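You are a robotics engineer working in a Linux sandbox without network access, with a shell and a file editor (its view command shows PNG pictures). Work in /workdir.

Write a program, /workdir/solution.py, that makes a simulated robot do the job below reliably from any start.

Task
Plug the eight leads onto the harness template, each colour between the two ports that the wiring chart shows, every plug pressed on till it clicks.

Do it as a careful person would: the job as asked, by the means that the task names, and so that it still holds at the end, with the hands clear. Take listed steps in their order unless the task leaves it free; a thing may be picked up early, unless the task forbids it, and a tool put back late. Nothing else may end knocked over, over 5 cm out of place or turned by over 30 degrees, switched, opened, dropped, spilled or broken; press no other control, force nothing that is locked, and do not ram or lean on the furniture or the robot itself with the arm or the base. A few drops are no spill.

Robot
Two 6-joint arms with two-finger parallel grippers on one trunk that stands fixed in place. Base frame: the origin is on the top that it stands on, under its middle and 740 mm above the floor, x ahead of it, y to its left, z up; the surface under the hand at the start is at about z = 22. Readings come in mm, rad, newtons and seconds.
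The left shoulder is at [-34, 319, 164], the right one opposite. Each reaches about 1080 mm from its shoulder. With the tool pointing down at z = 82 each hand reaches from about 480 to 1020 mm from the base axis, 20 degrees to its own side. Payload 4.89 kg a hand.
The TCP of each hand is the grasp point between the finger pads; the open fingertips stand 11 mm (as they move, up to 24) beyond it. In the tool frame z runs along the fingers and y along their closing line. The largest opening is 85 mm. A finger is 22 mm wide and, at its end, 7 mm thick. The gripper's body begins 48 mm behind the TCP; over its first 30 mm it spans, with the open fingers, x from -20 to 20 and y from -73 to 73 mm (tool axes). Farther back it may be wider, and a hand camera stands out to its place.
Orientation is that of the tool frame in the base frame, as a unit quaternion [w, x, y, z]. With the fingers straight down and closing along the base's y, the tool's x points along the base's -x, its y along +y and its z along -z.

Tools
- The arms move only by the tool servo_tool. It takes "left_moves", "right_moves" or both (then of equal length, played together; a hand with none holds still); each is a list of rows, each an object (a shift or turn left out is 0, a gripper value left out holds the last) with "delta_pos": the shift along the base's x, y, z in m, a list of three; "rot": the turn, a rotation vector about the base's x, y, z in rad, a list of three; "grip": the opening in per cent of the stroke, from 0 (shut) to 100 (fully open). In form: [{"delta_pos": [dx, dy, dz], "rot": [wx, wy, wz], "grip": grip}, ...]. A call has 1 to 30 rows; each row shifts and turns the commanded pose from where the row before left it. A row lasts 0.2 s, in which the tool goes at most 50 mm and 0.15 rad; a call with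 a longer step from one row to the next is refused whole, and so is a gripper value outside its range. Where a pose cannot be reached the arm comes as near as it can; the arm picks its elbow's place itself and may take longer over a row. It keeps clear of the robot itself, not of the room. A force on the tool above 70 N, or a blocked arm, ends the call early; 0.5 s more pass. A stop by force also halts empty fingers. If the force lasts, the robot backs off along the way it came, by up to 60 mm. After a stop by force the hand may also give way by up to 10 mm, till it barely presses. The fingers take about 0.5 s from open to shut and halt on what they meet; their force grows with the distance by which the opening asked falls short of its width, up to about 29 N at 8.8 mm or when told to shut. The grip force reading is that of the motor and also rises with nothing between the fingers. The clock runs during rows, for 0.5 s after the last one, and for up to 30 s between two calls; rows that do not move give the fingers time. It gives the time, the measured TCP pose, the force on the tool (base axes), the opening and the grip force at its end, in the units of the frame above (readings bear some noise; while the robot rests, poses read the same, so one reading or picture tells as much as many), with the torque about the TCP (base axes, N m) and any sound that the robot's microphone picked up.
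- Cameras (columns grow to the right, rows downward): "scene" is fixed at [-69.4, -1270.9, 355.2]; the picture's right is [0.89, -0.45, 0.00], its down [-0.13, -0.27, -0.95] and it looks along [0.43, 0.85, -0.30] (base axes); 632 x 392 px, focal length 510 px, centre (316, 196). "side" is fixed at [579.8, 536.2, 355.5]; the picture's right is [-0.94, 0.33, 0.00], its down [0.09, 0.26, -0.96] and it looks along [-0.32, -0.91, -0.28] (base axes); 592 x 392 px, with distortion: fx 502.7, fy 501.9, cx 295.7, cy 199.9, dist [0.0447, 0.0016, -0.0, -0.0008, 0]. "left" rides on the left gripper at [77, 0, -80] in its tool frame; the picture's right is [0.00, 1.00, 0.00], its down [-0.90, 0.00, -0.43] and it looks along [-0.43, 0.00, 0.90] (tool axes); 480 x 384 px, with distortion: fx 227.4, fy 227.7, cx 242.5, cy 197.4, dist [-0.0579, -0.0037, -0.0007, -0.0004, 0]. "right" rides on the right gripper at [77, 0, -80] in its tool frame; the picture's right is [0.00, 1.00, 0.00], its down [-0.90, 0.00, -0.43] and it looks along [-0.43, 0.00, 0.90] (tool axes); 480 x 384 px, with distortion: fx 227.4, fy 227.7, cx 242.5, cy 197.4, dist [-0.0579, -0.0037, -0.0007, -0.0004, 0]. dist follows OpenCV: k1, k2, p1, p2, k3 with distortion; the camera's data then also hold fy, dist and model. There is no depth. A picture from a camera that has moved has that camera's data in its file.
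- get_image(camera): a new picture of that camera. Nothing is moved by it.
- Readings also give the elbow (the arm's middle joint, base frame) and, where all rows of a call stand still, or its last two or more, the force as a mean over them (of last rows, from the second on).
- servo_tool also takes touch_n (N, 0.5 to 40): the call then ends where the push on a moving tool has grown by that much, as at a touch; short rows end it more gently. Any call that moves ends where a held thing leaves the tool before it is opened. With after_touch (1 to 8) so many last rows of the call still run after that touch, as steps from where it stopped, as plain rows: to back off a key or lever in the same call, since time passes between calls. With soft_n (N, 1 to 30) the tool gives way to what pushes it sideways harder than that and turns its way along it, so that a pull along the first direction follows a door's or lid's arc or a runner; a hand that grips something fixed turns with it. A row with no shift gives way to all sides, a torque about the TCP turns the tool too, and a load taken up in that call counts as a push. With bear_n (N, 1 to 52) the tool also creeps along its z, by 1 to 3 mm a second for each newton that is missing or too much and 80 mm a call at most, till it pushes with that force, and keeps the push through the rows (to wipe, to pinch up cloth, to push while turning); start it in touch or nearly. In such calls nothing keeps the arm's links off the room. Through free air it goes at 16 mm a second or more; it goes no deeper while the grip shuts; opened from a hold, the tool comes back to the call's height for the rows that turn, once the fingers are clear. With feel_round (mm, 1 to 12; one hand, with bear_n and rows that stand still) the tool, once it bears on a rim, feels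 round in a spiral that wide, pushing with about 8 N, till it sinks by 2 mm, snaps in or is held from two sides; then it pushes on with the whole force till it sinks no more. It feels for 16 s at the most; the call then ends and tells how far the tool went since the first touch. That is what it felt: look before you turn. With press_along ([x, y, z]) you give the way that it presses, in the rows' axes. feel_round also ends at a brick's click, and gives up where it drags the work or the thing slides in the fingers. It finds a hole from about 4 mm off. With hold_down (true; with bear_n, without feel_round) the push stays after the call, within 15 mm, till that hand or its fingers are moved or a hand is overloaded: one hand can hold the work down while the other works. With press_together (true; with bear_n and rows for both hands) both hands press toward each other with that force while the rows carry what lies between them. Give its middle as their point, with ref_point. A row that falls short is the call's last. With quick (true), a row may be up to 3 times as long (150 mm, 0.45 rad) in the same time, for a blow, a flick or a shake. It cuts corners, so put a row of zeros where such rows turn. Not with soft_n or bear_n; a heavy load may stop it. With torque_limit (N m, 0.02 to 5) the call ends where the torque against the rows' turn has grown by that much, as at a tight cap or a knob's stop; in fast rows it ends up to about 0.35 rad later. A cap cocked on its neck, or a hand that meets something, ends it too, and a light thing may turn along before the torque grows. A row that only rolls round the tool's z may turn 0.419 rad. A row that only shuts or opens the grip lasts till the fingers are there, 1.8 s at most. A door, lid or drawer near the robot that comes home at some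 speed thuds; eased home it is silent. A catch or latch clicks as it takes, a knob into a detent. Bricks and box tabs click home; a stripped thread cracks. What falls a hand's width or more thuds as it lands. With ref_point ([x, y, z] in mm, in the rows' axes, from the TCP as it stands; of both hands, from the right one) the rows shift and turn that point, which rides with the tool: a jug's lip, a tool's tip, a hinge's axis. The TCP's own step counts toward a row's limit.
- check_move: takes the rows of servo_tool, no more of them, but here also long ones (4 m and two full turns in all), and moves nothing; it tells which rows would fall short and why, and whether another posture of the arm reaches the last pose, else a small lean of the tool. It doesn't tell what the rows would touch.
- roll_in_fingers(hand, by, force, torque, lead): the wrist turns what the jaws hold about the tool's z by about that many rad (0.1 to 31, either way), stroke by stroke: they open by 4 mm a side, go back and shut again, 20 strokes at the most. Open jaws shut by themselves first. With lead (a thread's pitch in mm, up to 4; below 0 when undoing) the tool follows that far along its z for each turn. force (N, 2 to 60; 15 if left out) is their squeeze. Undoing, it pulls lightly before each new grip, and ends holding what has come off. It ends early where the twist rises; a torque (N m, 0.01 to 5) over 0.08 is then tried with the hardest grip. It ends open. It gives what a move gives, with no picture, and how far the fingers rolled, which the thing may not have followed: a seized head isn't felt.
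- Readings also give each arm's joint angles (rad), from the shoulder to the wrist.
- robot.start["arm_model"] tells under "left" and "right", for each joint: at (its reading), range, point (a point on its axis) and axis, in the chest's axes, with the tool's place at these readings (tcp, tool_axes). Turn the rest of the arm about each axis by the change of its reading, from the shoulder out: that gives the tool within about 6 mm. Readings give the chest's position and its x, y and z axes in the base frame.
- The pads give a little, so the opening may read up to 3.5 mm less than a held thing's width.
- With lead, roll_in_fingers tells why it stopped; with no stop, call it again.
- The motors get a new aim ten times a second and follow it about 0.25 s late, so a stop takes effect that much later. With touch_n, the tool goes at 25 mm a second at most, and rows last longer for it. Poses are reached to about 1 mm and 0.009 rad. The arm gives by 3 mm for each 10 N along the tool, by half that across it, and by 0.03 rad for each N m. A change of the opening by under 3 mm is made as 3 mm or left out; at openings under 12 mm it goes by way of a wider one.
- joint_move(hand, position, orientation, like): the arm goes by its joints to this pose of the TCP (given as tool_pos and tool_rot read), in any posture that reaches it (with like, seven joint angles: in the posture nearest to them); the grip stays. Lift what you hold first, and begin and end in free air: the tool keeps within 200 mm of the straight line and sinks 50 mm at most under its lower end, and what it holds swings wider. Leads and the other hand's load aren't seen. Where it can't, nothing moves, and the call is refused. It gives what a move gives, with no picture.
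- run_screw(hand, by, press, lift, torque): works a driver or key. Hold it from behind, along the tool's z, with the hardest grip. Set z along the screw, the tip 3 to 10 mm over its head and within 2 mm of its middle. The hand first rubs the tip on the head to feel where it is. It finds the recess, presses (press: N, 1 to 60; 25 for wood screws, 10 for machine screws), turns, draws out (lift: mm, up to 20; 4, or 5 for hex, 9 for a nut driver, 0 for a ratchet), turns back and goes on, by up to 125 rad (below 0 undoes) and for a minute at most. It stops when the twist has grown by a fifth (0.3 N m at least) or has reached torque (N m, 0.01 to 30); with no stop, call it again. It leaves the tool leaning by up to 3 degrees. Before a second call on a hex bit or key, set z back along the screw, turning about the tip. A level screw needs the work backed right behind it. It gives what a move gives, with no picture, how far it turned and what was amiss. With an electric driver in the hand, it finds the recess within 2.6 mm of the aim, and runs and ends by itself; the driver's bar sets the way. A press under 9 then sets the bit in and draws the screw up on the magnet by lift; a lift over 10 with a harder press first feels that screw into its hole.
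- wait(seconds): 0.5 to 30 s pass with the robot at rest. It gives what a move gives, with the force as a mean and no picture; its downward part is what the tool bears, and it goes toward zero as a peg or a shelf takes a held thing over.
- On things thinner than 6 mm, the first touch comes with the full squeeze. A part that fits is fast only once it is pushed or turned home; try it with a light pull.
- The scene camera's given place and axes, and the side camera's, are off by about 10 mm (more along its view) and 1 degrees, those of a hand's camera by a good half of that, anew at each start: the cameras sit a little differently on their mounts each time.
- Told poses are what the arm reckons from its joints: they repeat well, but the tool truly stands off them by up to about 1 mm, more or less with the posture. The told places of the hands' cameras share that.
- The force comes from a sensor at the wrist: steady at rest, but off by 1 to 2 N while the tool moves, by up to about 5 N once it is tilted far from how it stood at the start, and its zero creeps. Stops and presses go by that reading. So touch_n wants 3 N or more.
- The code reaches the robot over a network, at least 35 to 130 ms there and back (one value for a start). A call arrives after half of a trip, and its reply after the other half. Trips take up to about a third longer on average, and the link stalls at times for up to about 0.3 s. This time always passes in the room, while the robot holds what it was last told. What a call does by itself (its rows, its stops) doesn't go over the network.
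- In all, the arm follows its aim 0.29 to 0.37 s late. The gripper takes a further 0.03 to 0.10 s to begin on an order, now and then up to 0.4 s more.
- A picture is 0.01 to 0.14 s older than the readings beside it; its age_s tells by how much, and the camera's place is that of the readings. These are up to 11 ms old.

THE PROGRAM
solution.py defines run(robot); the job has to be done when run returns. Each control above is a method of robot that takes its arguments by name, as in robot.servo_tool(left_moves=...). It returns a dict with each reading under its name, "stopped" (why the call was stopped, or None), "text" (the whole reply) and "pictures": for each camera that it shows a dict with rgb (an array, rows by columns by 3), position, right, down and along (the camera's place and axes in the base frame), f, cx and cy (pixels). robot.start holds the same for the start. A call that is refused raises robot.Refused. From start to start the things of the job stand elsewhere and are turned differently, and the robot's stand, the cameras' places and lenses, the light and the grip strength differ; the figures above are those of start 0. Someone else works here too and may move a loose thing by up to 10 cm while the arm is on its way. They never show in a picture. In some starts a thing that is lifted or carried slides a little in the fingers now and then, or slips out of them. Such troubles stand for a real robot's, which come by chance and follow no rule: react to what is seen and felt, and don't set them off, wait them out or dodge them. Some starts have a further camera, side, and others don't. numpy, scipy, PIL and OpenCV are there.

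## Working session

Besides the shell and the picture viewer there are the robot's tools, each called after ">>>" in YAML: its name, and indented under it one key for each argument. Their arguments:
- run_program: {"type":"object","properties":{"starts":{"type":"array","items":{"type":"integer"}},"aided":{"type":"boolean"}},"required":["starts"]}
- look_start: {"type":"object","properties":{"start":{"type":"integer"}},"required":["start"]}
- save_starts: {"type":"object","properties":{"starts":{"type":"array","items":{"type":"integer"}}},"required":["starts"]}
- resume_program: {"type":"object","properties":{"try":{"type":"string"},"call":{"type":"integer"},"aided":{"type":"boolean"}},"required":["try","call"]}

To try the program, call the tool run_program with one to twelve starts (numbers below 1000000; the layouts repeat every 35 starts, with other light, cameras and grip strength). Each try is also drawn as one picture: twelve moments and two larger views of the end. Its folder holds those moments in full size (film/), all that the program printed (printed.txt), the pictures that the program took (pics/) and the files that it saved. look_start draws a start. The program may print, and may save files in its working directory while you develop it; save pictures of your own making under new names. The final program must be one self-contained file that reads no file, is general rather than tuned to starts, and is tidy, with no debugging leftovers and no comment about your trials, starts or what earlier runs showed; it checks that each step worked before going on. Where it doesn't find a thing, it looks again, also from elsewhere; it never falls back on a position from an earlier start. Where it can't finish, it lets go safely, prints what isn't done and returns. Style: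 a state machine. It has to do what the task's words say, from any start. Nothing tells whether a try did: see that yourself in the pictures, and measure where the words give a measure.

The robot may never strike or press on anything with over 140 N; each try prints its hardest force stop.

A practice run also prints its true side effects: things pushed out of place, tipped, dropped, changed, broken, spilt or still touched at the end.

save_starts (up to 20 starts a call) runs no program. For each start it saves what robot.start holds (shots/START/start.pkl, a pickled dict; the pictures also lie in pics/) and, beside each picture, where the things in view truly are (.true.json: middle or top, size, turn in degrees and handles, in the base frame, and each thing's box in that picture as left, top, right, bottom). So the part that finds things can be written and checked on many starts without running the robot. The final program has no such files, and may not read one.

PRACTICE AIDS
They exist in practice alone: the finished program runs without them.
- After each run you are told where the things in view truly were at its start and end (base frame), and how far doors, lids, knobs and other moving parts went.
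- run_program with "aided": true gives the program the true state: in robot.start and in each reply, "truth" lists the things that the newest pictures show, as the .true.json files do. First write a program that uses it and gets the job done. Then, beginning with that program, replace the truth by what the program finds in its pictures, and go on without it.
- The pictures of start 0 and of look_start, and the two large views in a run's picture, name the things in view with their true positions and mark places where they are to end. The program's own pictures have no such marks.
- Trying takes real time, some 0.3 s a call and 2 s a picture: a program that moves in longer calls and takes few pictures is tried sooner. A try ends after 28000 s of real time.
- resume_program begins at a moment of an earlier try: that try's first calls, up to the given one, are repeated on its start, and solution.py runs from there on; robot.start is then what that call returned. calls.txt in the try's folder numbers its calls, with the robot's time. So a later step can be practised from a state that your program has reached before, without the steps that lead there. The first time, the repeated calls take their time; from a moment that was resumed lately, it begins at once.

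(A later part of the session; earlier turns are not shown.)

View /workdir/dev/a.png

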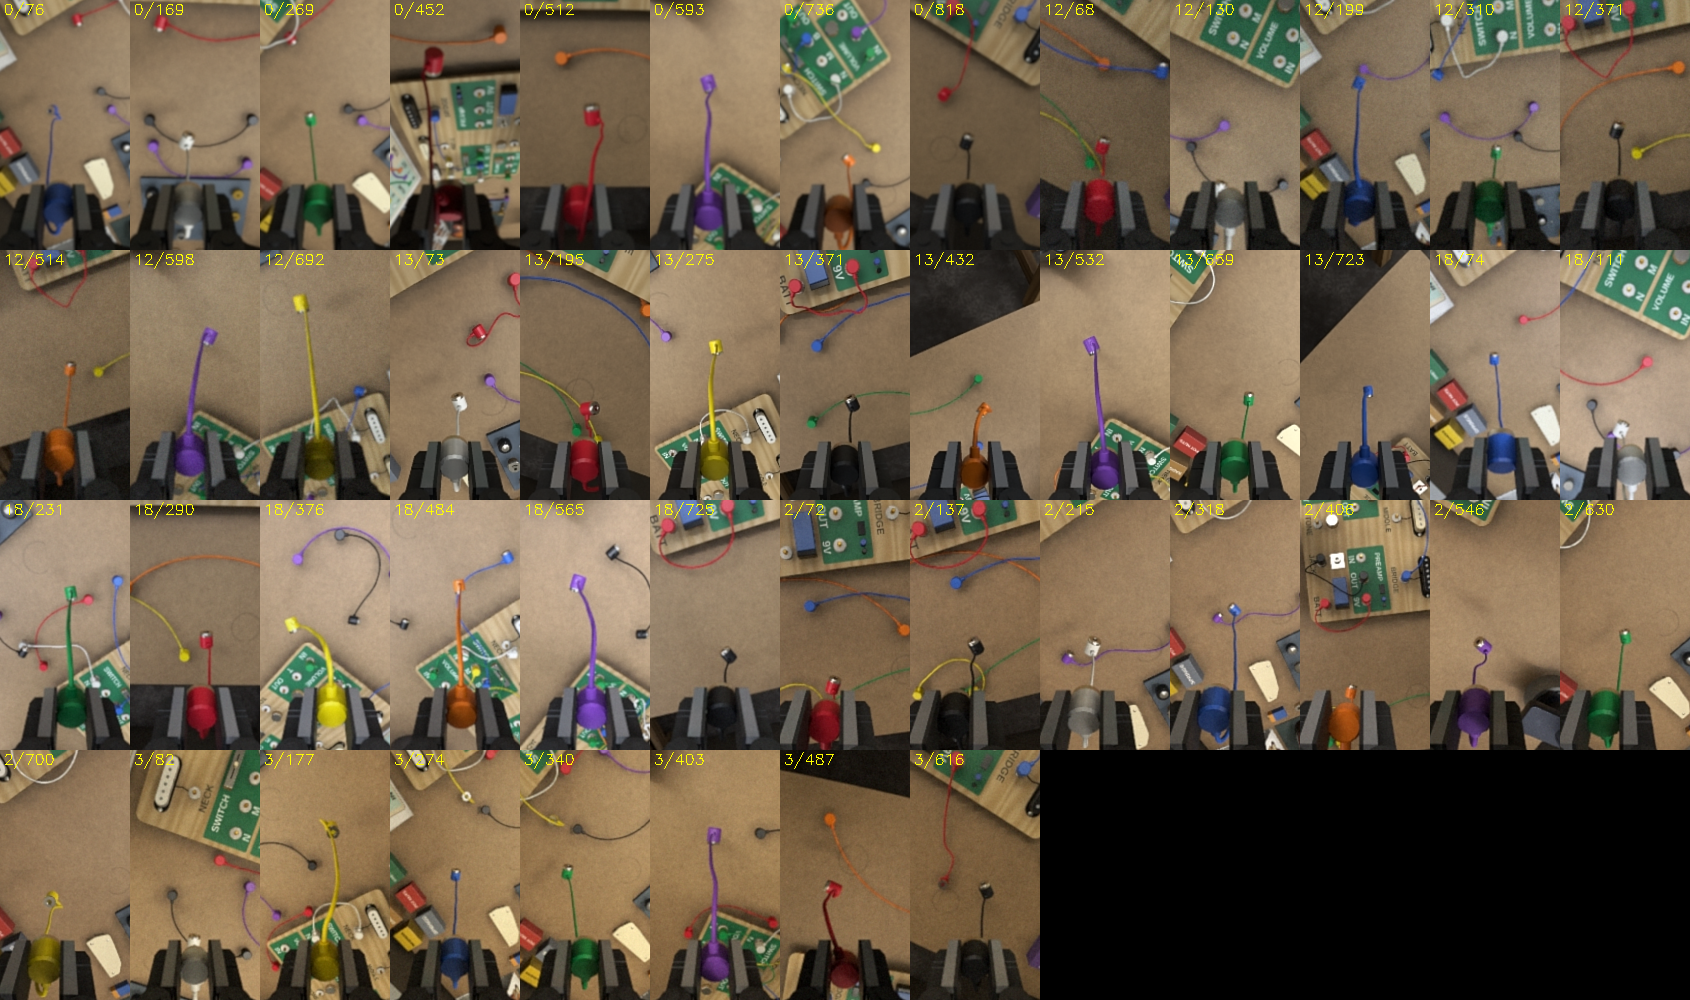

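```bash
cd /workdir/dev; ls; wc -l parts/*; cat parts/p1* parts/p2*
```

```text
H.npy
__pycache__
a.png
b.png
ba0.py
build.py
cal010.pkl
cal_all.py
cam.py
cm.py
cm2.py
cm3.py
col.py
core.py
crops.py
crops2.py
dry.py
e1.py
e2.py
e3.py
e4.py
e5.py
e6.py
e7.py
e8.py
ed.py
harness.py
kin.py
lib.py
m0.png
m1.png
m16.png
m2.png
mont.py
parts
pv.py
q0.pkl
sn2.py
snaps.py
st1.py
st2.py
stereo.py
stub.py
t1.py
t10.py
t11.py
t12.py
t13.py
t14.py
t15.py
t16.py
t17.py
t18.py
t19.py
t2.py
t3.py
t4.py
t5.py
t6.py
t7.py
t8.py
t9.py
tile.py
viz.py
zv.py
  153 parts/p1_base.py
  269 parts/p2_colour.py
  148 parts/p3_board.py
  249 parts/p4_arm.py
  250 parts/p5_look.py
  251 parts/p6_plan.py
  332 parts/p7_job.py
 1652 total
"""Plugs the eight leads onto the harness template as the wiring chart shows.

Lengths are in mm, angles in degrees unless a name says otherwise, places in the base frame.
The right hand does the work and its camera the looking; the left hand keeps out of the way.
A pose is [x, y, z, yaw, pitch] of the point midway between the shut fingertips.
"""
import itertools
from dataclasses import dataclass, field
from enum import Enum, auto

import cv2
import numpy as np
from scipy.ndimage import gaussian_filter1d, map_coordinates
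from scipy.optimize import brentq, least_squares, linear_sum_assignment
from scipy.spatial.transform import Rotation

# ---------------------------------------------------------------- the things

# Template, in its own frame: origin in the middle of its top, x toward the pickups.
PORTS = {
    "battery": (-96, -156), "jack": (-96, -72), "tone": (-96, 6),
    "volume out": (-96, 72), "volume t": (-96, 114), "volume in": (-96, 156),
    "preamp 9v": (-20, -156), "preamp out": (-20, -114), "preamp in": (-20, -72),
    "switch out": (-20, 30), "switch b": (-20, 72), "switch m": (-20, 114), "switch n": (-20, 156),
    "bridge": (58, -122), "middle": (58, 0), "neck": (58, 122),
}
OUTLINE = (-131, 132, -186, 186)
PANELS = [(-124, -52, 50, 178), (-46, 26, 8, 178), (-46, 26, -178, -50)]
PARTS = [(-80, -52, -167, -109), (-80, -53, -86, -57), (-78, -54, -6, 18), (-78, -54, 66, 90),
         (7, 21, 40, 102), (7, 20, -172, -127),
         (87, 113, -164, -80), (87, 113, -42, 42), (87, 113, 80, 164)]
LEVER = (10, 18, 66, 76)
BOARD_TOP, PARTS_TOP, LEVER_TOP = 22.0, 41.0, 52.0
DISC_RADIUS, DISC_TOP, PIN_TOP = 9.0, 26.0, 34.1

# Plug: heights count from its mouth; the cord leaves it sideways through a stub.
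RADIUS, HEIGHT, COLLAR_RADIUS, COLLAR_HEIGHT = 8.0, 20.0, 7.0, 4.0
BODY_MIDDLE = (HEIGHT + COLLAR_HEIGHT) / 2
STUB_HEIGHT, STUB_RADIUS, STUB_REACH, CORD_RADIUS = 13.0, 2.3, 14.0, 1.3

# Lead: how much longer it is than its ports are apart, how far out its hanging end swings from the held one,
# and how far that end is dragged to stand it up.
SLACK, OVERHANG, DRAG = 108.0, 37.0, 30.0

# Gripper.
TIP, STROKE, FINGER_HALF_WIDTH, FINGER_THICKNESS = 24.3, 85.0, 11.0, 7.0
UP = np.array([0.0, 0.0, 1.0])

# The opening that lets go of a plug, the height of its mouth over a port before it goes on, the setbacks
# after which a lead is left, and where the left hand waits.
RELEASE, HOVER, PATIENCE, PARKED = 26.0, 36.0, 4, np.array([400.0, 400.0, 380.0])


# ---------------------------------------------------------------- geometry

def unit(v):
    return v / (np.linalg.norm(v, axis=-1, keepdims=True) + 1e-9)


def wrap(angle):
    return (angle + 180.0) % 360.0 - 180.0


def heading(v):
    return np.degrees(np.arctan2(v[..., 1], v[..., 0]))


def level(angle):
    """The horizontal unit vector with that heading."""
    a = np.radians(angle)
    return np.stack([np.cos(a), np.sin(a), np.zeros_like(a)], -1)


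def spin(angle):
    return Rotation.from_euler("z", angle, degrees=True).as_matrix()


def tool_axes(pose):
    """Columns x, y, z of the tool. With pitch above 0 the wrist leans toward the yaw's heading."""
    pose = np.asarray(pose, float)
    ahead, pitch = level(pose[..., 3]), np.radians(pose[..., 4:5])
    return np.stack([-ahead * np.cos(pitch) + UP * np.sin(pitch), np.cross(UP, ahead),
                     -ahead * np.sin(pitch) - UP * np.cos(pitch)], -1)


def shifted(pose, by):
    return np.r_[pose[:3] + by, pose[3:]]


def segment_distance(points, a, b):
    along = b - a
    share = np.clip(((points - a) * along).sum(-1) / ((along * along).sum(-1) + 1e-9), 0, 1)
    return np.linalg.norm(points - a - share[..., None] * along, axis=-1)


def ramp(value, low, high):
    return np.clip((value - low) / (high - low), 0, 1)


def disc(radius):
    r = int(np.ceil(radius))
    return (np.hypot(*np.mgrid[-r:r + 1, -r:r + 1]) <= radius + 0.01).astype(np.uint8)


class View:
    """A picture of the hand camera; mount is the camera's shift and turn from its told place."""

    def __init__(self, picture, mount=None):
        self.picture, self.rgb = picture, picture["rgb"]
        u, _, vt = np.linalg.svd(np.array([picture[k] for k in ("right", "down", "along")], float).T)
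        mount = np.zeros(6) if mount is None else mount
        self.eye = np.array(picture["position"], float) + u @ vt @ mount[:3]
        self.axes = u @ vt @ Rotation.from_rotvec(mount[3:]).as_matrix()
        self.focal = np.array([picture["f"], picture.get("fy", picture["f"])])
        self.centre = np.array([picture["cx"], picture["cy"]])
        self.lens = np.array(picture.get("dist", np.zeros(5)), float)

    def _bend(self, p):
        k1, k2, p1, p2, k3 = self.lens
        x, y = p[..., 0], p[..., 1]
        r2 = np.minimum(x * x + y * y, 3.0)
        gain = 1 + r2 * (k1 + r2 * (k2 + r2 * k3))
        return np.stack([x * gain + 2 * p1 * x * y + p2 * (r2 + 2 * x * x),
                         y * gain + 2 * p2 * x * y + p1 * (r2 + 2 * y * y)], -1)

    def project(self, points):
        c = (np.asarray(points, float) - self.eye) @ self.axes
        return self._bend(c[..., :2] / np.maximum(c[..., 2:], 1e-3)) * self.focal + self.centre

    def ray(self, pixels):
        bent = (np.asarray(pixels, float) - self.centre) / self.focal
        p = bent
        for _ in range(10):
            p = p + bent - self._bend(p)
        return unit(np.concatenate([p, np.ones_like(p[..., :1])], -1) @ self.axes.T)

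    def at_height(self, pixels, z):
        ray = self.ray(pixels)
        return self.eye + ray * (z - self.eye[2]) / ray[..., 2:]

    def sample(self, points, image=None):
        """The picture's values at a grid of points."""
        pixels = np.clip(self.project(points), -9, 999).astype(np.float32)
        image = self.rgb if image is None else image
        return cv2.remap(image, pixels[..., 0], pixels[..., 1], cv2.INTER_LINEAR)

    def shows(self, points):
        """Whether points fall in the part of the picture that the open fingers leave free."""
        column, row = np.moveaxis(self.project(points), -1, 0)
        height, width = self.rgb.shape[:2]
        free = (row < 212) | ((row < 340) & (abs(column - self.centre[0]) < 55))
        return free & (row > 2) & (row < height - 3) & (column > 2) & (column < width - 3)


# ---------------------------------------------------------------- colours

WOOD = np.array([150.0, 120.0, 92.0], np.float32)
# Where each lead's colour lies from the bench's own in the plane of chroma().
HUES = {"red": (120, -110), "orange": (115, -20), "yellow": (115, 72), "green": (-118, 145),
        "blue": (-190, -32), "purple": (-80, -72)}
PLUG_HUES = {"red": 317, "orange": 350, "yellow": 35, "green": 131, "blue": 189, "purple": 210}
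GREY = (-52, 0)
COLOURS = list(HUES) + ["white", "black"]
# By what share a cord of each colour changes the bench's red, green and blue.
CORD_TINTS = np.array([(1, -37, -32), (10, -14, -33), (25, 33, -22), (-34, -12, -20), (-38, -25, 27), (-19, -30, 20),
                       (25, 42, 70), (-40, -42, -40)], np.float32) / 100


def chroma(rgb):
    """Hue and saturation of a white-balanced image as a vector from the colour of wood."""
    rgb = rgb + WOOD * 0.05
    share = rgb / rgb.sum(-1, keepdims=True) - WOOD / WOOD.sum()
    return np.stack([(share[..., 0] - share[..., 2]) * 350, share[..., 1] * 600], -1)


def toward(tint, hue):
    """How far a tint goes toward a hue and how far it strays, as shares of that hue."""
    hue = np.array(hue, np.float32) / np.dot(hue, hue)
    return tint @ hue, abs(tint[..., 0] * hue[1] - tint[..., 1] * hue[0])


def likeness(rgb, ground, colour, close=False):
    """0 to 1 for each pixel: how much it looks like a lead of that colour on that ground."""
    tint = chroma(rgb)
    if colour in HUES:
        along, astray = toward(tint, HUES[colour])
        along = along * ramp(astray - 0.15 * along, 0.25, 0.1)
        if not close:
            return ramp(along, 0.15, 0.6)
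        brightness = np.clip(rgb.sum(-1) / ground.sum(-1), 0.75, 1.5)
        full = np.clip(np.percentile(along, 97), 0.6, 1.3)
        return ramp(np.minimum(along / full, 1 - (1 - along / full) * brightness), 0.2, 0.75)
    plain = ramp(np.linalg.norm(tint - np.array(GREY) * 0.6, axis=-1), 85, 55)
    if colour == "white":
        paler = (rgb[..., 2] / ground[..., 2] - 1) * ramp(toward(tint, GREY)[0], 0.0, 0.4) * plain
        full = np.clip(np.percentile(paler, 97), 0.4, 1.6) if close else 0.7
        return ramp(paler / full, 0.15, 0.8)
    darker = rgb[..., 0] / ground[..., 0]
    grey = ramp(toward(tint, GREY)[0], 0.3, 0.8) * ramp(darker, 1.0, 0.8)
    return np.maximum(ramp(darker, 0.72, 0.38), grey) * plain


def could_be(tone, colour):
    """Whether a white-balanced tone may be that of a plug of that colour."""
    tint = chroma(tone)
    if colour not in HUES:
        return np.linalg.norm(tint) < 78 and tint[0] < -15
    return colour == min(PLUG_HUES, key=lambda other: abs(wrap(PLUG_HUES[other] - heading(tint))))


def cord_share(change, colour, others):
    """How much of a cord of that colour each pixel holds, where it may be mixed with one of the others."""
    own, shares, misfits = CORD_TINTS[COLOURS.index(colour)], [], []
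    for other in others:
        pair = np.array([own, CORD_TINTS[COLOURS.index(other)]])
        second = np.maximum(change @ np.linalg.pinv(pair)[:, 1:], 0)
        first = np.maximum((change - second * pair[1]) @ own / (own @ own), 0)
        shares.append(first)
        misfits.append(np.linalg.norm(change - first[..., None] * own - second * pair[1], axis=-1) + 0.03 * first)
    return np.take_along_axis(np.array(shares), np.argmin(misfits, 0)[None], 0)[0]


def ground_of(rgb, span):
    """The image with everything narrower than about half the span (pixels) taken out."""
    step = max(int(span / 15), 1)
    small = np.clip(rgb[::step, ::step] * 0.7, 1, 255).astype(np.uint8)
    smooth = cv2.medianBlur(small, 15).astype(np.float32) / 0.7
    return cv2.resize(smooth, rgb.shape[1::-1], interpolation=cv2.INTER_LINEAR)


# ---------------------------------------------------------------- plugs in pictures

@dataclass
class Plug:
    """A plug's place: the middle of its body, and its axes (stub, sideways, mouth to top)."""
    middle: np.ndarray
    axes: np.ndarray
    match: float = 1.0

    @property
    def stub(self):
        return self.axes[:, 0]

    @property
    def axis(self):
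        return self.axes[:, 2]

    @property
    def tilt(self):
        return np.degrees(np.arccos(np.clip(self.axis[2], -1, 1)))

    def at(self, height):
        return self.middle + self.axis * (height - BODY_MIDDLE)


def plug_axes(stub, axis):
    side = unit(np.cross(axis, stub))
    return np.stack([np.cross(side, axis), side, axis], -1)


class Patch:
    """A view redrawn as if aimed straight at one point, for comparing it with a plug's outline."""
    STEP, HALF = 0.8, 26

    def __init__(self, view, balance, point, colour):
        self.eye, self.range = view.eye, np.linalg.norm(point - view.eye)
        self.along = unit(point - view.eye)
        right = unit(np.cross(view.axes[:, 1], self.along))
        self.across = np.stack([right, np.cross(self.along, right)], -1)
        wide = np.moveaxis(np.mgrid[-45:46, -45:46][::-1], 0, -1) * self.STEP
        points = point + wide @ self.across.T
        rgb = view.sample(points, view.rgb.astype(np.float32)) * balance
        rgb = cv2.GaussianBlur(rgb, (0, 0), 0.6)
        ground = ground_of(rgb, 75)
        inner = (slice(45 - self.HALF, 46 + self.HALF),) * 2
        self.rgb, self.points, self.grid = rgb[inner], points[inner], wide[inner].astype(np.float32)
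        body = likeness(rgb, ground, colour, close=True)[inner].astype(np.float32)
        self.body = cv2.morphologyEx(body, cv2.MORPH_CLOSE, disc(1.5))
        along, astray = toward(chroma(self.rgb), GREY)
        along -= np.clip(toward(chroma(ground[inner]), GREY)[0], 0, 0.5)
        shiny = ramp(self.rgb[..., 2] / ground[inner][..., 2], 1.0, 1.5)
        self.metal = np.maximum(ramp(along, 0.15, 0.6) * (colour != "black"), shiny)
        self.metal = (self.metal * ramp(astray, 0.6, 0.3) * (1 - self.body)).astype(np.float32)
        self.valid = view.shows(self.points)
        self.colour = colour

    def blob_ray(self):
        """The ray through the plug-sized blob nearest to the patch's middle, or None."""
        solid = cv2.GaussianBlur(self.body * self.valid, (0, 0), 1.0) > 0.45
        solid = cv2.morphologyEx(solid.astype(np.uint8), cv2.MORPH_CLOSE, disc(2))
        count, _, stats, centres = cv2.connectedComponentsWithStats(
            cv2.morphologyEx(solid, cv2.MORPH_OPEN, disc(5)))
        centres = [(centres[i] - self.HALF) * self.STEP for i in range(1, count)
                   if stats[i, cv2.CC_STAT_AREA] * self.STEP ** 2 < 620]
        if not centres:
            return None
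        return unit(self.along * self.range + self.across @ min(centres, key=np.linalg.norm))

    def _flat(self, points):
        scale = self.range / ((points - self.eye) @ self.along)[:, None]
        return ((points - self.eye) @ self.across * scale).astype(np.float32), scale.astype(np.float32)

    def _cylinder(self, grid, start, end, radius):
        """Distance of the grid's points from the outlines of cylinders."""
        (a, scale_a), (b, scale_b) = self._flat(start), self._flat(end)
        length = np.linalg.norm(b - a, axis=1, keepdims=True) + 1e-6
        way = (b - a + 1e-6) / np.linalg.norm(b - a + 1e-6, axis=1, keepdims=True)
        normal = way[:, ::-1] * np.float32([-1, 1])
        s = way @ grid.T - (way * a).sum(1, keepdims=True)
        t = abs(normal @ grid.T - (normal * a).sum(1, keepdims=True))
        width = radius * (scale_a + (scale_b - scale_a) * np.clip(s / length, 0, 1))
        distance = np.maximum(t - width, np.maximum(-s, s - length))
        for centre, offset, r in ((start, s, radius * scale_a), (end, s - length, radius * scale_b)):
            facing = abs((unit(end - start) * unit(centre - self.eye)).sum(1, keepdims=True))
            minor = r * np.maximum(facing, 0.08).astype(np.float32)
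            p, q = offset / minor, t / r
            g = np.sqrt(p * p + q * q) + 1e-6
            rim = (g - 1) * g / (np.sqrt((p / minor) ** 2 + (q / r) ** 2) + 1e-7)
            distance = np.minimum(distance, np.maximum(rim, t - r))
        return distance

    def outline(self, middles, axes, swell, keep):
        """What share of each kept pixel plugs' coloured parts, their collars and their lit parts would cover."""
        grid, stub, axis = self.grid[keep], axes[:, :, 0], axes[:, :, 2]
        mouth = middles - axis * BODY_MIDDLE
        shoulder, root, top = (mouth + axis * height for height in (COLLAR_HEIGHT, STUB_HEIGHT, HEIGHT))

        def cover(*cylinder):
            return np.clip(0.5 + (np.float32(swell)[:, None] - self._cylinder(grid, *cylinder)) / 2.0, 0, 1)
        body, collar = cover(shoulder, top, RADIUS), cover(mouth, shoulder, COLLAR_RADIUS)
        neck = np.maximum(cover(root, root + stub * STUB_REACH, STUB_RADIUS),
                          cover(root, root + stub * (STUB_REACH + 4), CORD_RADIUS))
        coloured = lit = np.maximum(body, neck)
        if self.colour == "white":
            ridge, upright = 4 * unit(UP - axis * axis[:, 2:]), ramp(axis[:, 2:], 0.5, 0.8)
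            lit = (upright * cover(top - axis * 0.2, top, RADIUS)
                   + ramp(abs(axis[:, 2:]), 0.8, 0.5) * cover(shoulder + axis + ridge, top - axis + ridge, 4.5))
            lit = np.maximum(lit, 0.6 * neck * (1 - body))
        mouth_first = ((axis * unit(middles - self.eye)).sum(1) > 0)[:, None]
        in_front = np.where(mouth_first, 1 - collar, 1)
        return coloured * in_front, np.where(mouth_first, collar, collar * (1 - coloured)), lit * in_front

    def misfit(self, middles, axes, swell, sparse=False):
        keep = self.valid & (np.linalg.norm(self.grid, axis=-1) < 20.5)
        if sparse:
            keep &= (np.indices(keep.shape) % 2 == 0).all(0)
        coloured, collar, lit = self.outline(middles, axes, swell, keep)
        body, metal = self.body[keep], self.metal[keep]
        shaded = (coloured - lit) * (0.15 + 0.6 * body)
        if self.colour not in HUES:
            lit = lit + shaded + collar * (0.15 + 0.5 * body)
        return np.concatenate([lit - body, 0.6 * (0.6 * collar - metal) * (1 - (shaded > 0) * coloured)], 1)


def lowest_point(middles, axes):
    rise = axes[..., 2, 2]
    lean = np.sqrt(np.maximum(1 - rise * rise, 0) + 1e-4)
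    body = -abs(rise) * (HEIGHT - BODY_MIDDLE) - lean * RADIUS
    return middles[..., 2] + np.minimum(body, -rise * BODY_MIDDLE - lean * COLLAR_RADIUS)


def descend(residuals, start, steps, rounds=14):
    """Damped least squares for a function that takes many guesses at once; gives (cost, guess)."""
    x, damping = np.array(start, float), 0.05
    cost = np.inf
    for _ in range(rounds):
        r = residuals(np.vstack([x, x + np.diag(steps)])).astype(float)
        slope = r[1:] - r[0]
        normal = slope @ slope.T
        tries = [x - steps * np.linalg.solve(normal + (d * np.diag(normal).mean() + 1e-9) * np.eye(len(x)),
                                             slope @ r[0]) * gain
                 for d, gain in ((damping * 0.1, 2.0), (damping * 0.1, 1.0), (damping, 1.0), (damping * 20, 1.0))]
        costs = (residuals(np.array(tries)).astype(float) ** 2).sum(1)
        cost = r[0] @ r[0]
        if costs.min() > cost - 0.02:
            break
        x, cost = tries[costs.argmin()], costs.min()
    return cost, x


def fit_plug(views, balance, guess, colour, floor):
    """The plug that best explains the views near a guessed place, or None."""
    for _ in range(2):
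        patches = [Patch(v, balance, guess, colour) for v in views]
        rays = [(p.eye, p.blob_ray()) for p in patches]
        rays = [(eye, np.eye(3) - np.outer(r, r)) for eye, r in rays if r is not None]
        if len(rays) < 2:
            return None
        guess = np.linalg.solve(sum(m for _, m in rays) + 0.003 * np.eye(3),
                                sum(m @ eye for eye, m in rays) + 0.003 * guess)
    patches = [Patch(v, balance, guess, colour) for v in views]
    turns = level(np.arange(0, 360, 15.0))
    families = [[plug_axes(t, UP) for t in turns], [plug_axes(t, -UP) for t in turns],
                [plug_axes(np.cross(UP, t) * np.cos(r) + UP * np.sin(r), t)
                 for t in turns for r in np.radians([-15, 40, 90, 140, 195])]]
    results = []
    for family, keep in zip(families, (1, 1, 4)):
        family = np.array(family)
        middles, swell = np.tile(guess, (len(family), 1)), np.zeros(len(family))
        costs = sum((p.misfit(middles, family, swell, True) ** 2).sum(1) for p in patches)
        seeds = []
        for axes in family[np.argsort(costs)]:
            if len(seeds) < keep and all(np.trace(axes.T @ s) < 2.0 for s in seeds):
                seeds.append(axes)
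        if keep > 1:
            seeds.append(seeds[0] * [1, -1, -1])
        for seed in seeds:
            def residuals(x, seed=seed):
                axes = Rotation.from_rotvec(x[:, 3:6]).as_matrix() @ seed
                rest = lowest_point(x[:, :3], axes) - floor
                askew = axes[:, 2:, 2] * axes[:, :2, 2]
                priors = np.column_stack([x[:, 6] * 2, 3 * np.minimum(rest, 0) + 7 * np.tanh(np.maximum(rest, 0) / 4),
                                          7 * askew / np.hypot(0.1, np.linalg.norm(askew, axis=1, keepdims=True))])
                return np.hstack([p.misfit(x[:, :3], axes, x[:, 6]) for p in patches] + [priors])
            cost, x = descend(residuals, np.r_[guess, np.zeros(4)], np.r_[[0.2] * 3, [0.025] * 3, 0.1])
            results.append((cost, Plug(x[:3], Rotation.from_rotvec(x[3:6]).as_matrix() @ seed)))
    cost, plug = min(results, key=lambda r: r[0])
    blank = sum((p.body[p.valid & (np.linalg.norm(p.grid, axis=-1) < 20.5)] ** 2).sum() for p in patches)
    plug.match = 1 - cost / (blank + 1e-6)
    plug.results, plug.patches = results, patches
    return plug
```

```bash
cd /workdir/dev; cat parts/p3* parts/p4*
```

```text
# ---------------------------------------------------------------- the template in pictures

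def on_board(board, points):
    """Points of the template's frame in the base frame; board is [x, y, z, yaw]."""
    return np.asarray(points, float) @ spin(board[3]).T + board[:3]


def box_grid(box, step):
    """Level points all over a box (x from, x to, y from, y to), rows along x."""
    x, y = np.meshgrid(np.arange(box[0], box[1], step), np.arange(box[2], box[3], step), indexing="ij")
    return np.stack([x, y, np.zeros_like(x)], -1).astype(float)


def in_box(points, box):
    x, y = points[..., 0], points[..., 1]
    return (x >= box[0]) & (x <= box[1]) & (y >= box[2]) & (y <= box[3])


def spot_board(view):
    """The template's rough place from its pattern of green panels, or None."""
    step = 4.0
    grid = box_grid((0, 760, -900, 150), step) + UP * BOARD_TOP
    rgb = view.sample(grid).astype(np.float32)
    green = np.where(rgb[..., 1] > rgb[..., 0] * 1.25, 1.0, -0.5) * view.shows(grid)
    around, best = box_grid((-220, 221, -220, 221), step), (0.0, None)
    for yaw in np.arange(-45, 46, 2.0):
        local = around @ spin(yaw)
        pattern = np.any([in_box(local, p) for p in PANELS], 0) * 1.5 - in_box(local, OUTLINE) * 0.5
        score = cv2.filter2D(green, -1, pattern, borderType=cv2.BORDER_CONSTANT) / (pattern > 0).sum()
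        if score.max() > best[0]:
            best = score.max(), np.r_[grid[np.unravel_index(score.argmax(), score.shape)], yaw]
    return best[1] if best[0] > 0.6 else None


def board_edges():
    """Points on the edges of the panels and port discs, their outward normals, and which are discs."""
    rows = []
    for x0, x1, y0, y1 in PANELS:
        for s in np.linspace(0.08, 0.92, 14):
            x, y = x0 + (x1 - x0) * s, y0 + (y1 - y0) * s
            rows += [(x, y0, 0, 0, -1, 0), (x, y1, 0, 0, 1, 0), (x0, y, 0, -1, 0, 0), (x1, y, 0, 1, 0, 0)]
    for port in PORTS.values():
        for out in level(np.arange(0, 360, 18.0)):
            rows.append(np.r_[port + out[:2] * DISC_RADIUS, DISC_TOP - BOARD_TOP, out])
    rows = np.array(rows, float)
    return rows[:, :3], rows[:, 3:], rows[:, 2] > 0


EDGE_POINTS, EDGE_NORMALS, EDGE_ON_DISC = board_edges()


def find_edges(view, board, reach, usable):
    """Where the picture has the template's edges, searched that many mm to both sides."""
    points, normals = on_board(board, EDGE_POINTS), EDGE_NORMALS @ spin(board[3]).T
    pixels = view.project(points)
    across = unit(view.project(points + 0.5 * np.cross(normals, UP)) - pixels)[:, ::-1] * [1, -1]
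    scale = 2 * ((view.project(points + 0.5 * normals) - pixels) * across).sum(1)
    across *= np.sign(scale)[:, None]
    offsets = np.linspace(-1, 1, 41) * (np.maximum(reach * abs(scale), 2) + 2)[:, None]
    line = np.moveaxis(pixels[:, None] + offsets[..., None] * across[:, None], -1, 0)[::-1]
    red, blue = (map_coordinates(view.rgb[..., c].astype(float), line, order=1) for c in (0, 2))
    spacing = offsets[:, 1] - offsets[:, 0]
    slope = gaussian_filter1d(np.where(EDGE_ON_DISC[:, None], -blue, red), 2, axis=1, order=1) / spacing[:, None]
    each, peak = np.arange(len(points)), slope[:, 4:-4].argmax(1) + 4
    before, here, after = (slope[each, peak + k] for k in (-1, 0, 1))
    found = offsets[each, peak] + spacing * 0.5 * (before - after) / np.minimum(before - 2 * here + after, -1e-6)
    facing = ((points - view.eye) * normals).sum(1)
    good = (here > 6) & (peak > 4) & (peak < 36) & view.shows(points) & usable
    good &= ((points - view.eye) @ view.axes[:, 2] > 30)
    good &= ~EDGE_ON_DISC | ((facing > -10) & (facing < 0.45 * (view.eye[2] - DISC_TOP)))
    return good, (pixels + found[:, None] * across)[good], across[good]


def fit_board(pictures, unpack, start, prior, reaches, usable=True):
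    """Fits numbers that unpack to (board, mount) to the template's edges; gives them and the share that fit."""
    x = np.array(start, float)
    for reach in reaches:
        board, mount = unpack(x)
        edges = [find_edges(View(p, mount), board, reach, usable) for p in pictures]

        def residuals(x):
            board, mount = unpack(x)
            points = on_board(board, EDGE_POINTS)
            return np.concatenate([((View(p, mount).project(points[good]) - pixels) * across).sum(1)
                                   for p, (good, pixels, across) in zip(pictures, edges)] + [prior(x)])
        result = least_squares(residuals, x, loss="soft_l1" if reach > 4 else "cauchy", f_scale=0.4,
                               x_scale="jac", max_nfev=25)
        x = result.x
    in_view = sum((View(p, mount).shows(on_board(board, EDGE_POINTS)) & usable).sum() for p in pictures)
    return x, (abs(result.fun) < 0.5).sum() / max(in_view, 50)


# ---------------------------------------------------------------- the chart in pictures

# The chart leans on a stand and draws the ports as the template has them. Its place is [x, y, yaw] of its foot.
CHART_SLOPE, CHART_MIDDLE, CHART_STRETCH = 60.0, 142.5, 1.04
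CHART_HALF_WIDTH, CHART_LENGTH, CHART_DEPTH = 204.0, 308.0, 190.0


def chart_axes(yaw):
    """Up the chart's face, across it, and out of it."""
    ahead, slope = level(np.asarray(yaw, float)), np.radians(CHART_SLOPE)
    return (ahead * np.cos(slope) + UP * np.sin(slope), np.cross(UP, ahead),
            UP * np.cos(slope) - ahead * np.sin(slope))


def chart_dots(charts):
    up, across, _ = (a[:, None] for a in chart_axes(charts[:, 2]))
    ports = np.array(list(PORTS.values()), float)
    return (charts * [1, 1, 0])[:, None] + (ports[:, :1] + CHART_MIDDLE) * up + ports[:, 1:] * CHART_STRETCH * across


def read_chart(views, balance, near):
    """The chart's place and the two ports of each colour, or None if they cannot be read for sure."""
    images = [cv2.GaussianBlur(v.rgb * balance, (0, 0), 1.0) for v in views]
    marks = []
    for rgb in images:
        ink = np.max([likeness(rgb, rgb, c) for c in HUES], 0).astype(np.float32)
        marks.append(cv2.GaussianBlur(cv2.morphologyEx(ink, cv2.MORPH_OPEN, disc(3.5)), (0, 0), 2.5))
    chart = np.array(near, float)
    for step, count in ((np.array([5, 5, 2.0]), 16), (np.array([1, 1, 0.4]), 6)):
        charts = chart + np.mgrid[(slice(-count, count + 1),) * 3].reshape(3, -1).T * step
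        dots = chart_dots(charts).reshape(-1, len(PORTS) * (2 * count + 1), 3)
        score = sum(v.sample(dots, mark) * v.shows(dots) for v, mark in zip(views, marks))
        chart = charts[score.reshape(len(charts), -1).sum(1).argmax()]
    dots = chart_dots(chart[None])
    seen = np.array([v.shows(dots)[0] for v in views])
    if not seen.any(0).all():
        return None
    tones = np.array([v.sample(dots, rgb)[0] for v, rgb in zip(views, images)])
    tones = (tones * seen[..., None]).sum(0) / seen.sum(0)[:, None]
    paper = np.tile(np.percentile(tones.max(1), 75) * WOOD / WOOD[0], (len(tones), 1))
    fits = np.array([likeness(tones, paper, c) for c in COLOURS for _ in range(2)])
    slots, ports = linear_sum_assignment(-fits)
    if fits[slots, ports].min() < 0.3:
        return None
    names = np.array(list(PORTS))[ports].reshape(-1, 2)
    return chart, {colour: tuple(map(str, pair)) for colour, pair in zip(COLOURS, names)}


def chart_solid(chart):
    """The chart with its stand as (outward normal, offset) of bounding planes."""
    up, across, out = chart_axes(chart[2])
    foot, ahead = chart * [1, 1, 0], level(chart[2])
    return [(out, out @ foot), (across, across @ foot + CHART_HALF_WIDTH), (-across, CHART_HALF_WIDTH - across @ foot),
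            (UP, up[2] * CHART_LENGTH), (-ahead, -ahead @ foot)]


# ---------------------------------------------------------------- the arm and the room

UPPER_ARM, FOREARM, WRIST_SIDE, WRIST_LINK, WRIST_BACK = 425.0, 392.0, 133.5, 100.0, 242.0
CAMERA = np.array([77.0, 0.0, -80.0 - TIP])


def hand_points(opening):
    """Points over the hand's surface, in tool axes from the fingertips."""
    inner = opening / 2
    outer = inner + FINGER_THICKNESS
    rings = [(0, 11, inner), (0, 11, outer), (-8, 11, outer), (-18, 11, outer + 2), (-28, 11, outer + 6),
             (-38, 12, outer + 12), (-52, 18, max(outer + 26, 48)), (-72, 20, 64 + opening / 9),
             (-100, 22, 64 + opening / 9)]
    points = [(x * half, side * y, z) for z, half, y in rings for side in (-1, 1) for x in (-1, -0.5, 0, 0.5, 1)]
    points += [(x * 21, y, -72) for x in (-1, 1) for y in (-35, 0, 35)]
    points += [(*(out[:2] * r), z) for z, r in ((-100, 36), (-140, 48), (-190, 42), (-235, 46))
               for out in level(np.arange(0, 360, 45.0))]
    points += [CAMERA + (x, y, z) for x, z in ((-13, -4), (15, 9), (26, -16), (0, -28)) for y in (-16, 16)]
    return np.array(points, float)


class Arm:
    """Joint angles of the right arm at poses, and how far it then stays from itself."""

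    def __init__(self, start):
        model = start["arm_model"]["right"]
        self.shoulder = np.array(start["chest position"], float) + model["point"][0]
        self.limits = np.array(model["range"], float)[[0, 1, 3, 4, 5, 6]]

    def bearing(self, point):
        """The yaw at which the last joint is about in the middle of its range."""
        away = point[..., :2] - self.shoulder[:2]
        side = WRIST_SIDE / np.maximum(np.linalg.norm(away, axis=-1), 240)
        return heading(away) - np.degrees(np.arcsin(side))

    def solve(self, poses):
        """Gives the joints' least margin (rad), the least margin to the arm itself, and the wrist's balls."""
        axes, tips = tool_axes(poses), poses[:, :3] - self.shoulder
        tool_x, tool_y, tool_z = np.moveaxis(axes, -1, 0)
        wrist = tips - (WRIST_BACK + TIP) * tool_z
        radius = np.linalg.norm(wrist[:, :2], axis=1)
        first = np.radians(heading(wrist)) - np.arcsin(WRIST_SIDE / np.maximum(radius, WRIST_SIDE))
        out = level(np.degrees(first))
        side = np.cross(UP, out)
        link = unit(np.cross(tool_z, side))
        knuckle = wrist - WRIST_LINK * link
        x, z = (knuckle * out).sum(1), knuckle[:, 2]
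        bend = np.clip((x * x + z * z - UPPER_ARM ** 2 - FOREARM ** 2) / (2 * UPPER_ARM * FOREARM), -1, 1)
        third = np.arccos(bend)
        second = np.pi / 2 - np.arctan2(z, x) - np.arctan2(FOREARM * np.sin(third), UPPER_ARM + FOREARM * bend)
        fourth = np.arctan2(link[:, 2], (link * out).sum(1)) + second + third
        fifth = np.arccos(np.clip((tool_z * side).sum(1), -1, 1))
        nominal = np.degrees(first) - poses[:, 3]
        sixth = np.degrees(np.arctan2((link * tool_y).sum(1), -(link * tool_x).sum(1)))
        joints = np.stack([first, second, third, fourth, fifth, np.radians(nominal + wrap(sixth - nominal))], 1)
        slack = np.minimum(joints - self.limits[:, 0], self.limits[:, 1] - joints).min(1)
        slack = np.minimum(slack, np.minimum(np.sin(fifth) - 0.4, (radius - 165) / 100))

        joint = 138 * side
        elbow = joint + UPPER_ARM * (out * np.sin(second)[:, None] + UP * np.cos(second)[:, None])
        local = np.array([(0, s * y, z) for s in (-1, 1) for y, z in ((48, -24), (60, -59), (60, -89))]
                         + [(82, 0, -115), (0, 0, -114), (0, 0, -170), (0, 0, -229)], float)
        balls = np.stack([knuckle, knuckle - 60 * side, knuckle - 127 * side], 1)
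        parts = np.concatenate([tips[:, None] + local @ np.swapaxes(axes, 1, 2), balls], 1)
        sizes = np.array([42] * 6 + [42, 85, 85, 85] + [90] * 3)
        gaps = [segment_distance(parts, a[:, None], b[:, None]) - sizes - r for a, b, r in (
            (0 * joint - UP * self.shoulder[2], 0 * joint, 62), (0 * joint, joint, 60), (joint, elbow, 55))]
        gaps.append(segment_distance(parts[:, :10], (elbow - 131 * side)[:, None], balls[:, 2:]) - sizes[:10] - 34)
        return slack, np.hstack(gaps).min(1), np.concatenate([wrist[:, None], balls], 1) + self.shoulder


class Room:
    """What stands on the bench, as maps of the distance to things of a few heights."""
    BOX, STEP = (-60, 800, -1000, 320), 1.5

    def __init__(self):
        self.grid = box_grid(self.BOX, self.STEP)
        self.layers, self.planes = {}, []

    def cells(self, points):
        index = np.rint((points[..., :2] - (self.BOX[0], self.BOX[2])) / self.STEP).astype(int)
        return tuple(np.clip(index[..., k], 0, self.grid.shape[k] - 1) for k in (0, 1))

    def distances(self, mask):
        cells = np.minimum(cv2.distanceTransform((~mask).astype(np.uint8), cv2.DIST_L2, 5), 400)
        return (cells - 0.5) * self.STEP

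    def put(self, name, top, mask):
        self.layers[name] = top, self.distances(mask)

    def put_posts(self, name, top, radius, places):
        mask = np.zeros(self.grid.shape[:2], bool)
        if len(places):
            mask[self.cells(np.array(places))] = True
        self.layers[name] = top, self.distances(mask) + self.STEP / 2 - radius

    def put_board(self, board):
        local = (self.grid - board[:3]) @ spin(board[3])
        self.put("board", BOARD_TOP, in_box(local, OUTLINE))
        self.put("parts", PARTS_TOP, np.any([in_box(local, p) for p in PARTS], 0))
        self.put("lever", LEVER_TOP, in_box(local, LEVER))

    def beside(self, name, points):
        """Level distance of points from the things of one map."""
        return self.layers[name][1][self.cells(points)]

    def gap(self, points, skip=()):
        """Distance of points from the nearest thing; below 0 inside one. The bench itself is left out."""
        cells, gap = self.cells(points), np.full(points.shape[:-1], 300.0)
        for name, (top, layer) in self.layers.items():
            if name not in skip:
                beside, above = layer[cells], points[..., 2] - top
                gap = np.minimum(gap, np.where((beside > 0) & (above > 0), np.hypot(beside, above),
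                                               np.maximum(beside, above)))
        for solid in self.planes:
            gap = np.minimum(gap, np.max([points @ normal - offset for normal, offset in solid], 0))
        return gap


class Stuck(Exception):
    """A step did not go as planned; the state machine looks again and goes on."""


class Hand:
    """Moves the right hand along ways that are checked against the arm and the room."""

    def __init__(self, robot):
        self.robot, self.reply = robot, robot.start
        self.arm, self.room = Arm(robot.start), Room()
        self.mount, self.opening, self.heard = np.zeros(6), STROKE, ""
        self.pose = np.zeros(5)
        self.pose[3] = self.arm.bearing(np.array(self.reply["right_tool_pos"], float))
        self.follow()

    def measured(self):
        w, x, y, z = self.reply["right_tool_rot"]
        axes = Rotation.from_quat([x, y, z, w]).as_matrix()
        return np.array(self.reply["right_tool_pos"], float) + TIP * axes[:, 2], axes

    def follow(self):
        """Takes the measured pose for the commanded one, as the robot does after a stop."""
        tip, self.axes = self.measured()
        yaw = self.pose[3] + wrap(heading(self.axes[:, 1]) - 90 - self.pose[3])
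        self.pose = np.r_[tip, yaw, np.degrees(np.arctan2(self.axes[2, 0], -self.axes[2, 2]))]

    @property
    def force(self):
        return np.array(self.reply.get("right_mean force", self.reply["right_contact_force"]), float)

    @property
    def width(self):
        return self.reply["right_opening"]

    def nearest_turn(self, place, yaw):
        """That yaw as the last joint can take it at that place."""
        middle = self.arm.bearing(place)
        return middle + wrap(yaw - middle)

    def margin(self, poses, opening, skip=()):
        """The room (mm) left around the hand and arm at each pose; below 0 the pose is not to be taken."""
        poses = np.atleast_2d(poses)
        slack, own, balls = self.arm.solve(poses)
        local = hand_points(opening)
        points = poses[:, None, :3] + local @ np.swapaxes(tool_axes(poses), 1, 2)
        allowance = np.clip(-local[:, 2] * 0.06 - 1, 0, 8)
        bench = np.where(local[:, 2] < -20, points[..., 2], 300 * points[..., 2])
        gap = np.minimum(self.room.gap(points, skip), bench) - allowance
        wrist = np.minimum(self.room.gap(balls, skip), balls[..., 2]) - 68
        return np.min([gap.min(1), wrist.min(1), own, (slack - 0.06) * 100], 0)

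    def steps(self, way, speed=240.0, rate=40.0):
        """The poses of the rows that follow a way at that many mm/s and degrees/s."""
        poses = []
        for a, b in zip(way, way[1:]):
            angle = np.hypot(*(b - a)[3:])
            travel = np.linalg.norm((b - a)[:3]) + np.radians(angle) * TIP
            poses += list(np.linspace(a, b, int(max(travel / speed, angle / rate) / 0.2) + 2)[1:])
        return np.array(poses)

    def send(self, rows, **options):
        self.reply = self.robot.servo_tool(right_moves=rows, **options)
        self.heard += "".join(line for line in self.reply["text"].splitlines() if "heard" in line)
        if self.reply["stopped"] or "bear_n" in options:
            self.follow()
        return self.reply["stopped"]

    def move(self, *way, speed=240.0, rate=40.0, opening=None, rest=0, **options):
        """Follows the way unchecked. Only a touch that was asked for may stop it; tells whether one did."""
        poses = self.steps([self.pose] + [np.array(p, float) for p in way], speed, rate)
        parts = np.array_split(poses, -(-len(poses) // 27))
        for part in parts:
            rows = []
            for pose in part:
                axes = tool_axes(pose)
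                shift = pose[:3] - self.pose[:3] - TIP * (axes - self.axes)[:, 2]
                rows.append({"delta_pos": list(shift / 1000),
                             "rot": list(Rotation.from_matrix(axes @ self.axes.T).as_rotvec())})
                self.pose, self.axes = pose, axes
            if opening is not None:
                rows[0]["grip"], self.opening, opening = 100 * opening / STROKE, opening, None
            stopped = self.send(rows + [{}] * rest * (part is parts[-1]), **options)
            if stopped and "as much as was asked" in stopped:
                return True
            if stopped:
                raise Stuck(stopped)
        tip, axes = self.measured()
        off = np.linalg.norm(tip - self.pose[:3]) + 50 * np.linalg.norm(axes - self.axes)
        if rest or off > 25:
            self.follow()
        if off > 25:
            raise Stuck("the arm fell short")
        return False

    def grip(self, opening):
        self.opening = min(opening, STROKE)
        self.send([{"grip": 100 * self.opening / STROKE}])

    def look(self):
        return View(self.robot.get_image(camera="right")["pictures"]["right"], self.mount)

    def route(self, goal, opening, lowest=70.0, allowed=None):
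        """The shortest clear way to a pose by up, across and down, by way of one more pose if need be."""
        here, ways = self.pose, [[]]
        middle = (here + goal) / 2
        outward = unit((middle[:3] - self.arm.shoulder) * [1, 1, 0])
        for height in (lowest, lowest + 30, lowest + 80, lowest + 150):
            a, b = (np.r_[p[:2], max(p[2], height), p[3:]] for p in (here, goal))
            ways.append([a, b])
            for out, pitch in itertools.product((0, 40, 90, 160, -60), (middle[4], 0, 25)):
                via = np.r_[(a + b)[:3] / 2 + out * outward, middle[3], pitch]
                ways += [[a, via, b], [a, np.r_[via[:3], a[3], pitch], np.r_[via[:3], b[3], pitch], b]]
        for out, pitch in itertools.product((40, 90, 160), (0, 25)):
            a, b = (np.r_[p[:3] + out * unit((p[:3] - self.arm.shoulder) * [1, 1, 0]), p[3:]] for p in (here, goal))
            a[2], b[2] = max(a[2], lowest), max(b[2], lowest)
            ways.append([a, np.r_[a[:4], pitch], np.r_[b[:4], pitch], b])
        ways = [self.steps([here] + way + [goal], 60, 25) for way in ways], ways
        ends = self.margin([here, goal], opening)
        for poses, way in sorted(zip(*ways), key=lambda pair: len(pair[0])):
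            near = [np.linalg.norm(poses[:, :3] - p[:3], axis=1) + np.hypot(*(poses - p)[:, 3:].T) for p in (here, goal)]
            need = np.minimum(5, np.minimum(ends[0] - 1 + near[0] / 12, ends[1] - 1 + near[1] / 12))
            if (self.margin(poses, opening) >= need).all() and (allowed is None or allowed(poses)):
                return [p for p, before in zip(way + [goal], [here] + way) if abs(p - before).max() > 1e-6] or [goal]
        raise Stuck("no clear way")

    def travel(self, goal, opening=None, lowest=70.0, allowed=None, **options):
        width = max(self.width, opening or 0)
        return self.move(*self.route(np.array(goal, float), width, lowest, allowed), opening=opening, **options)
```

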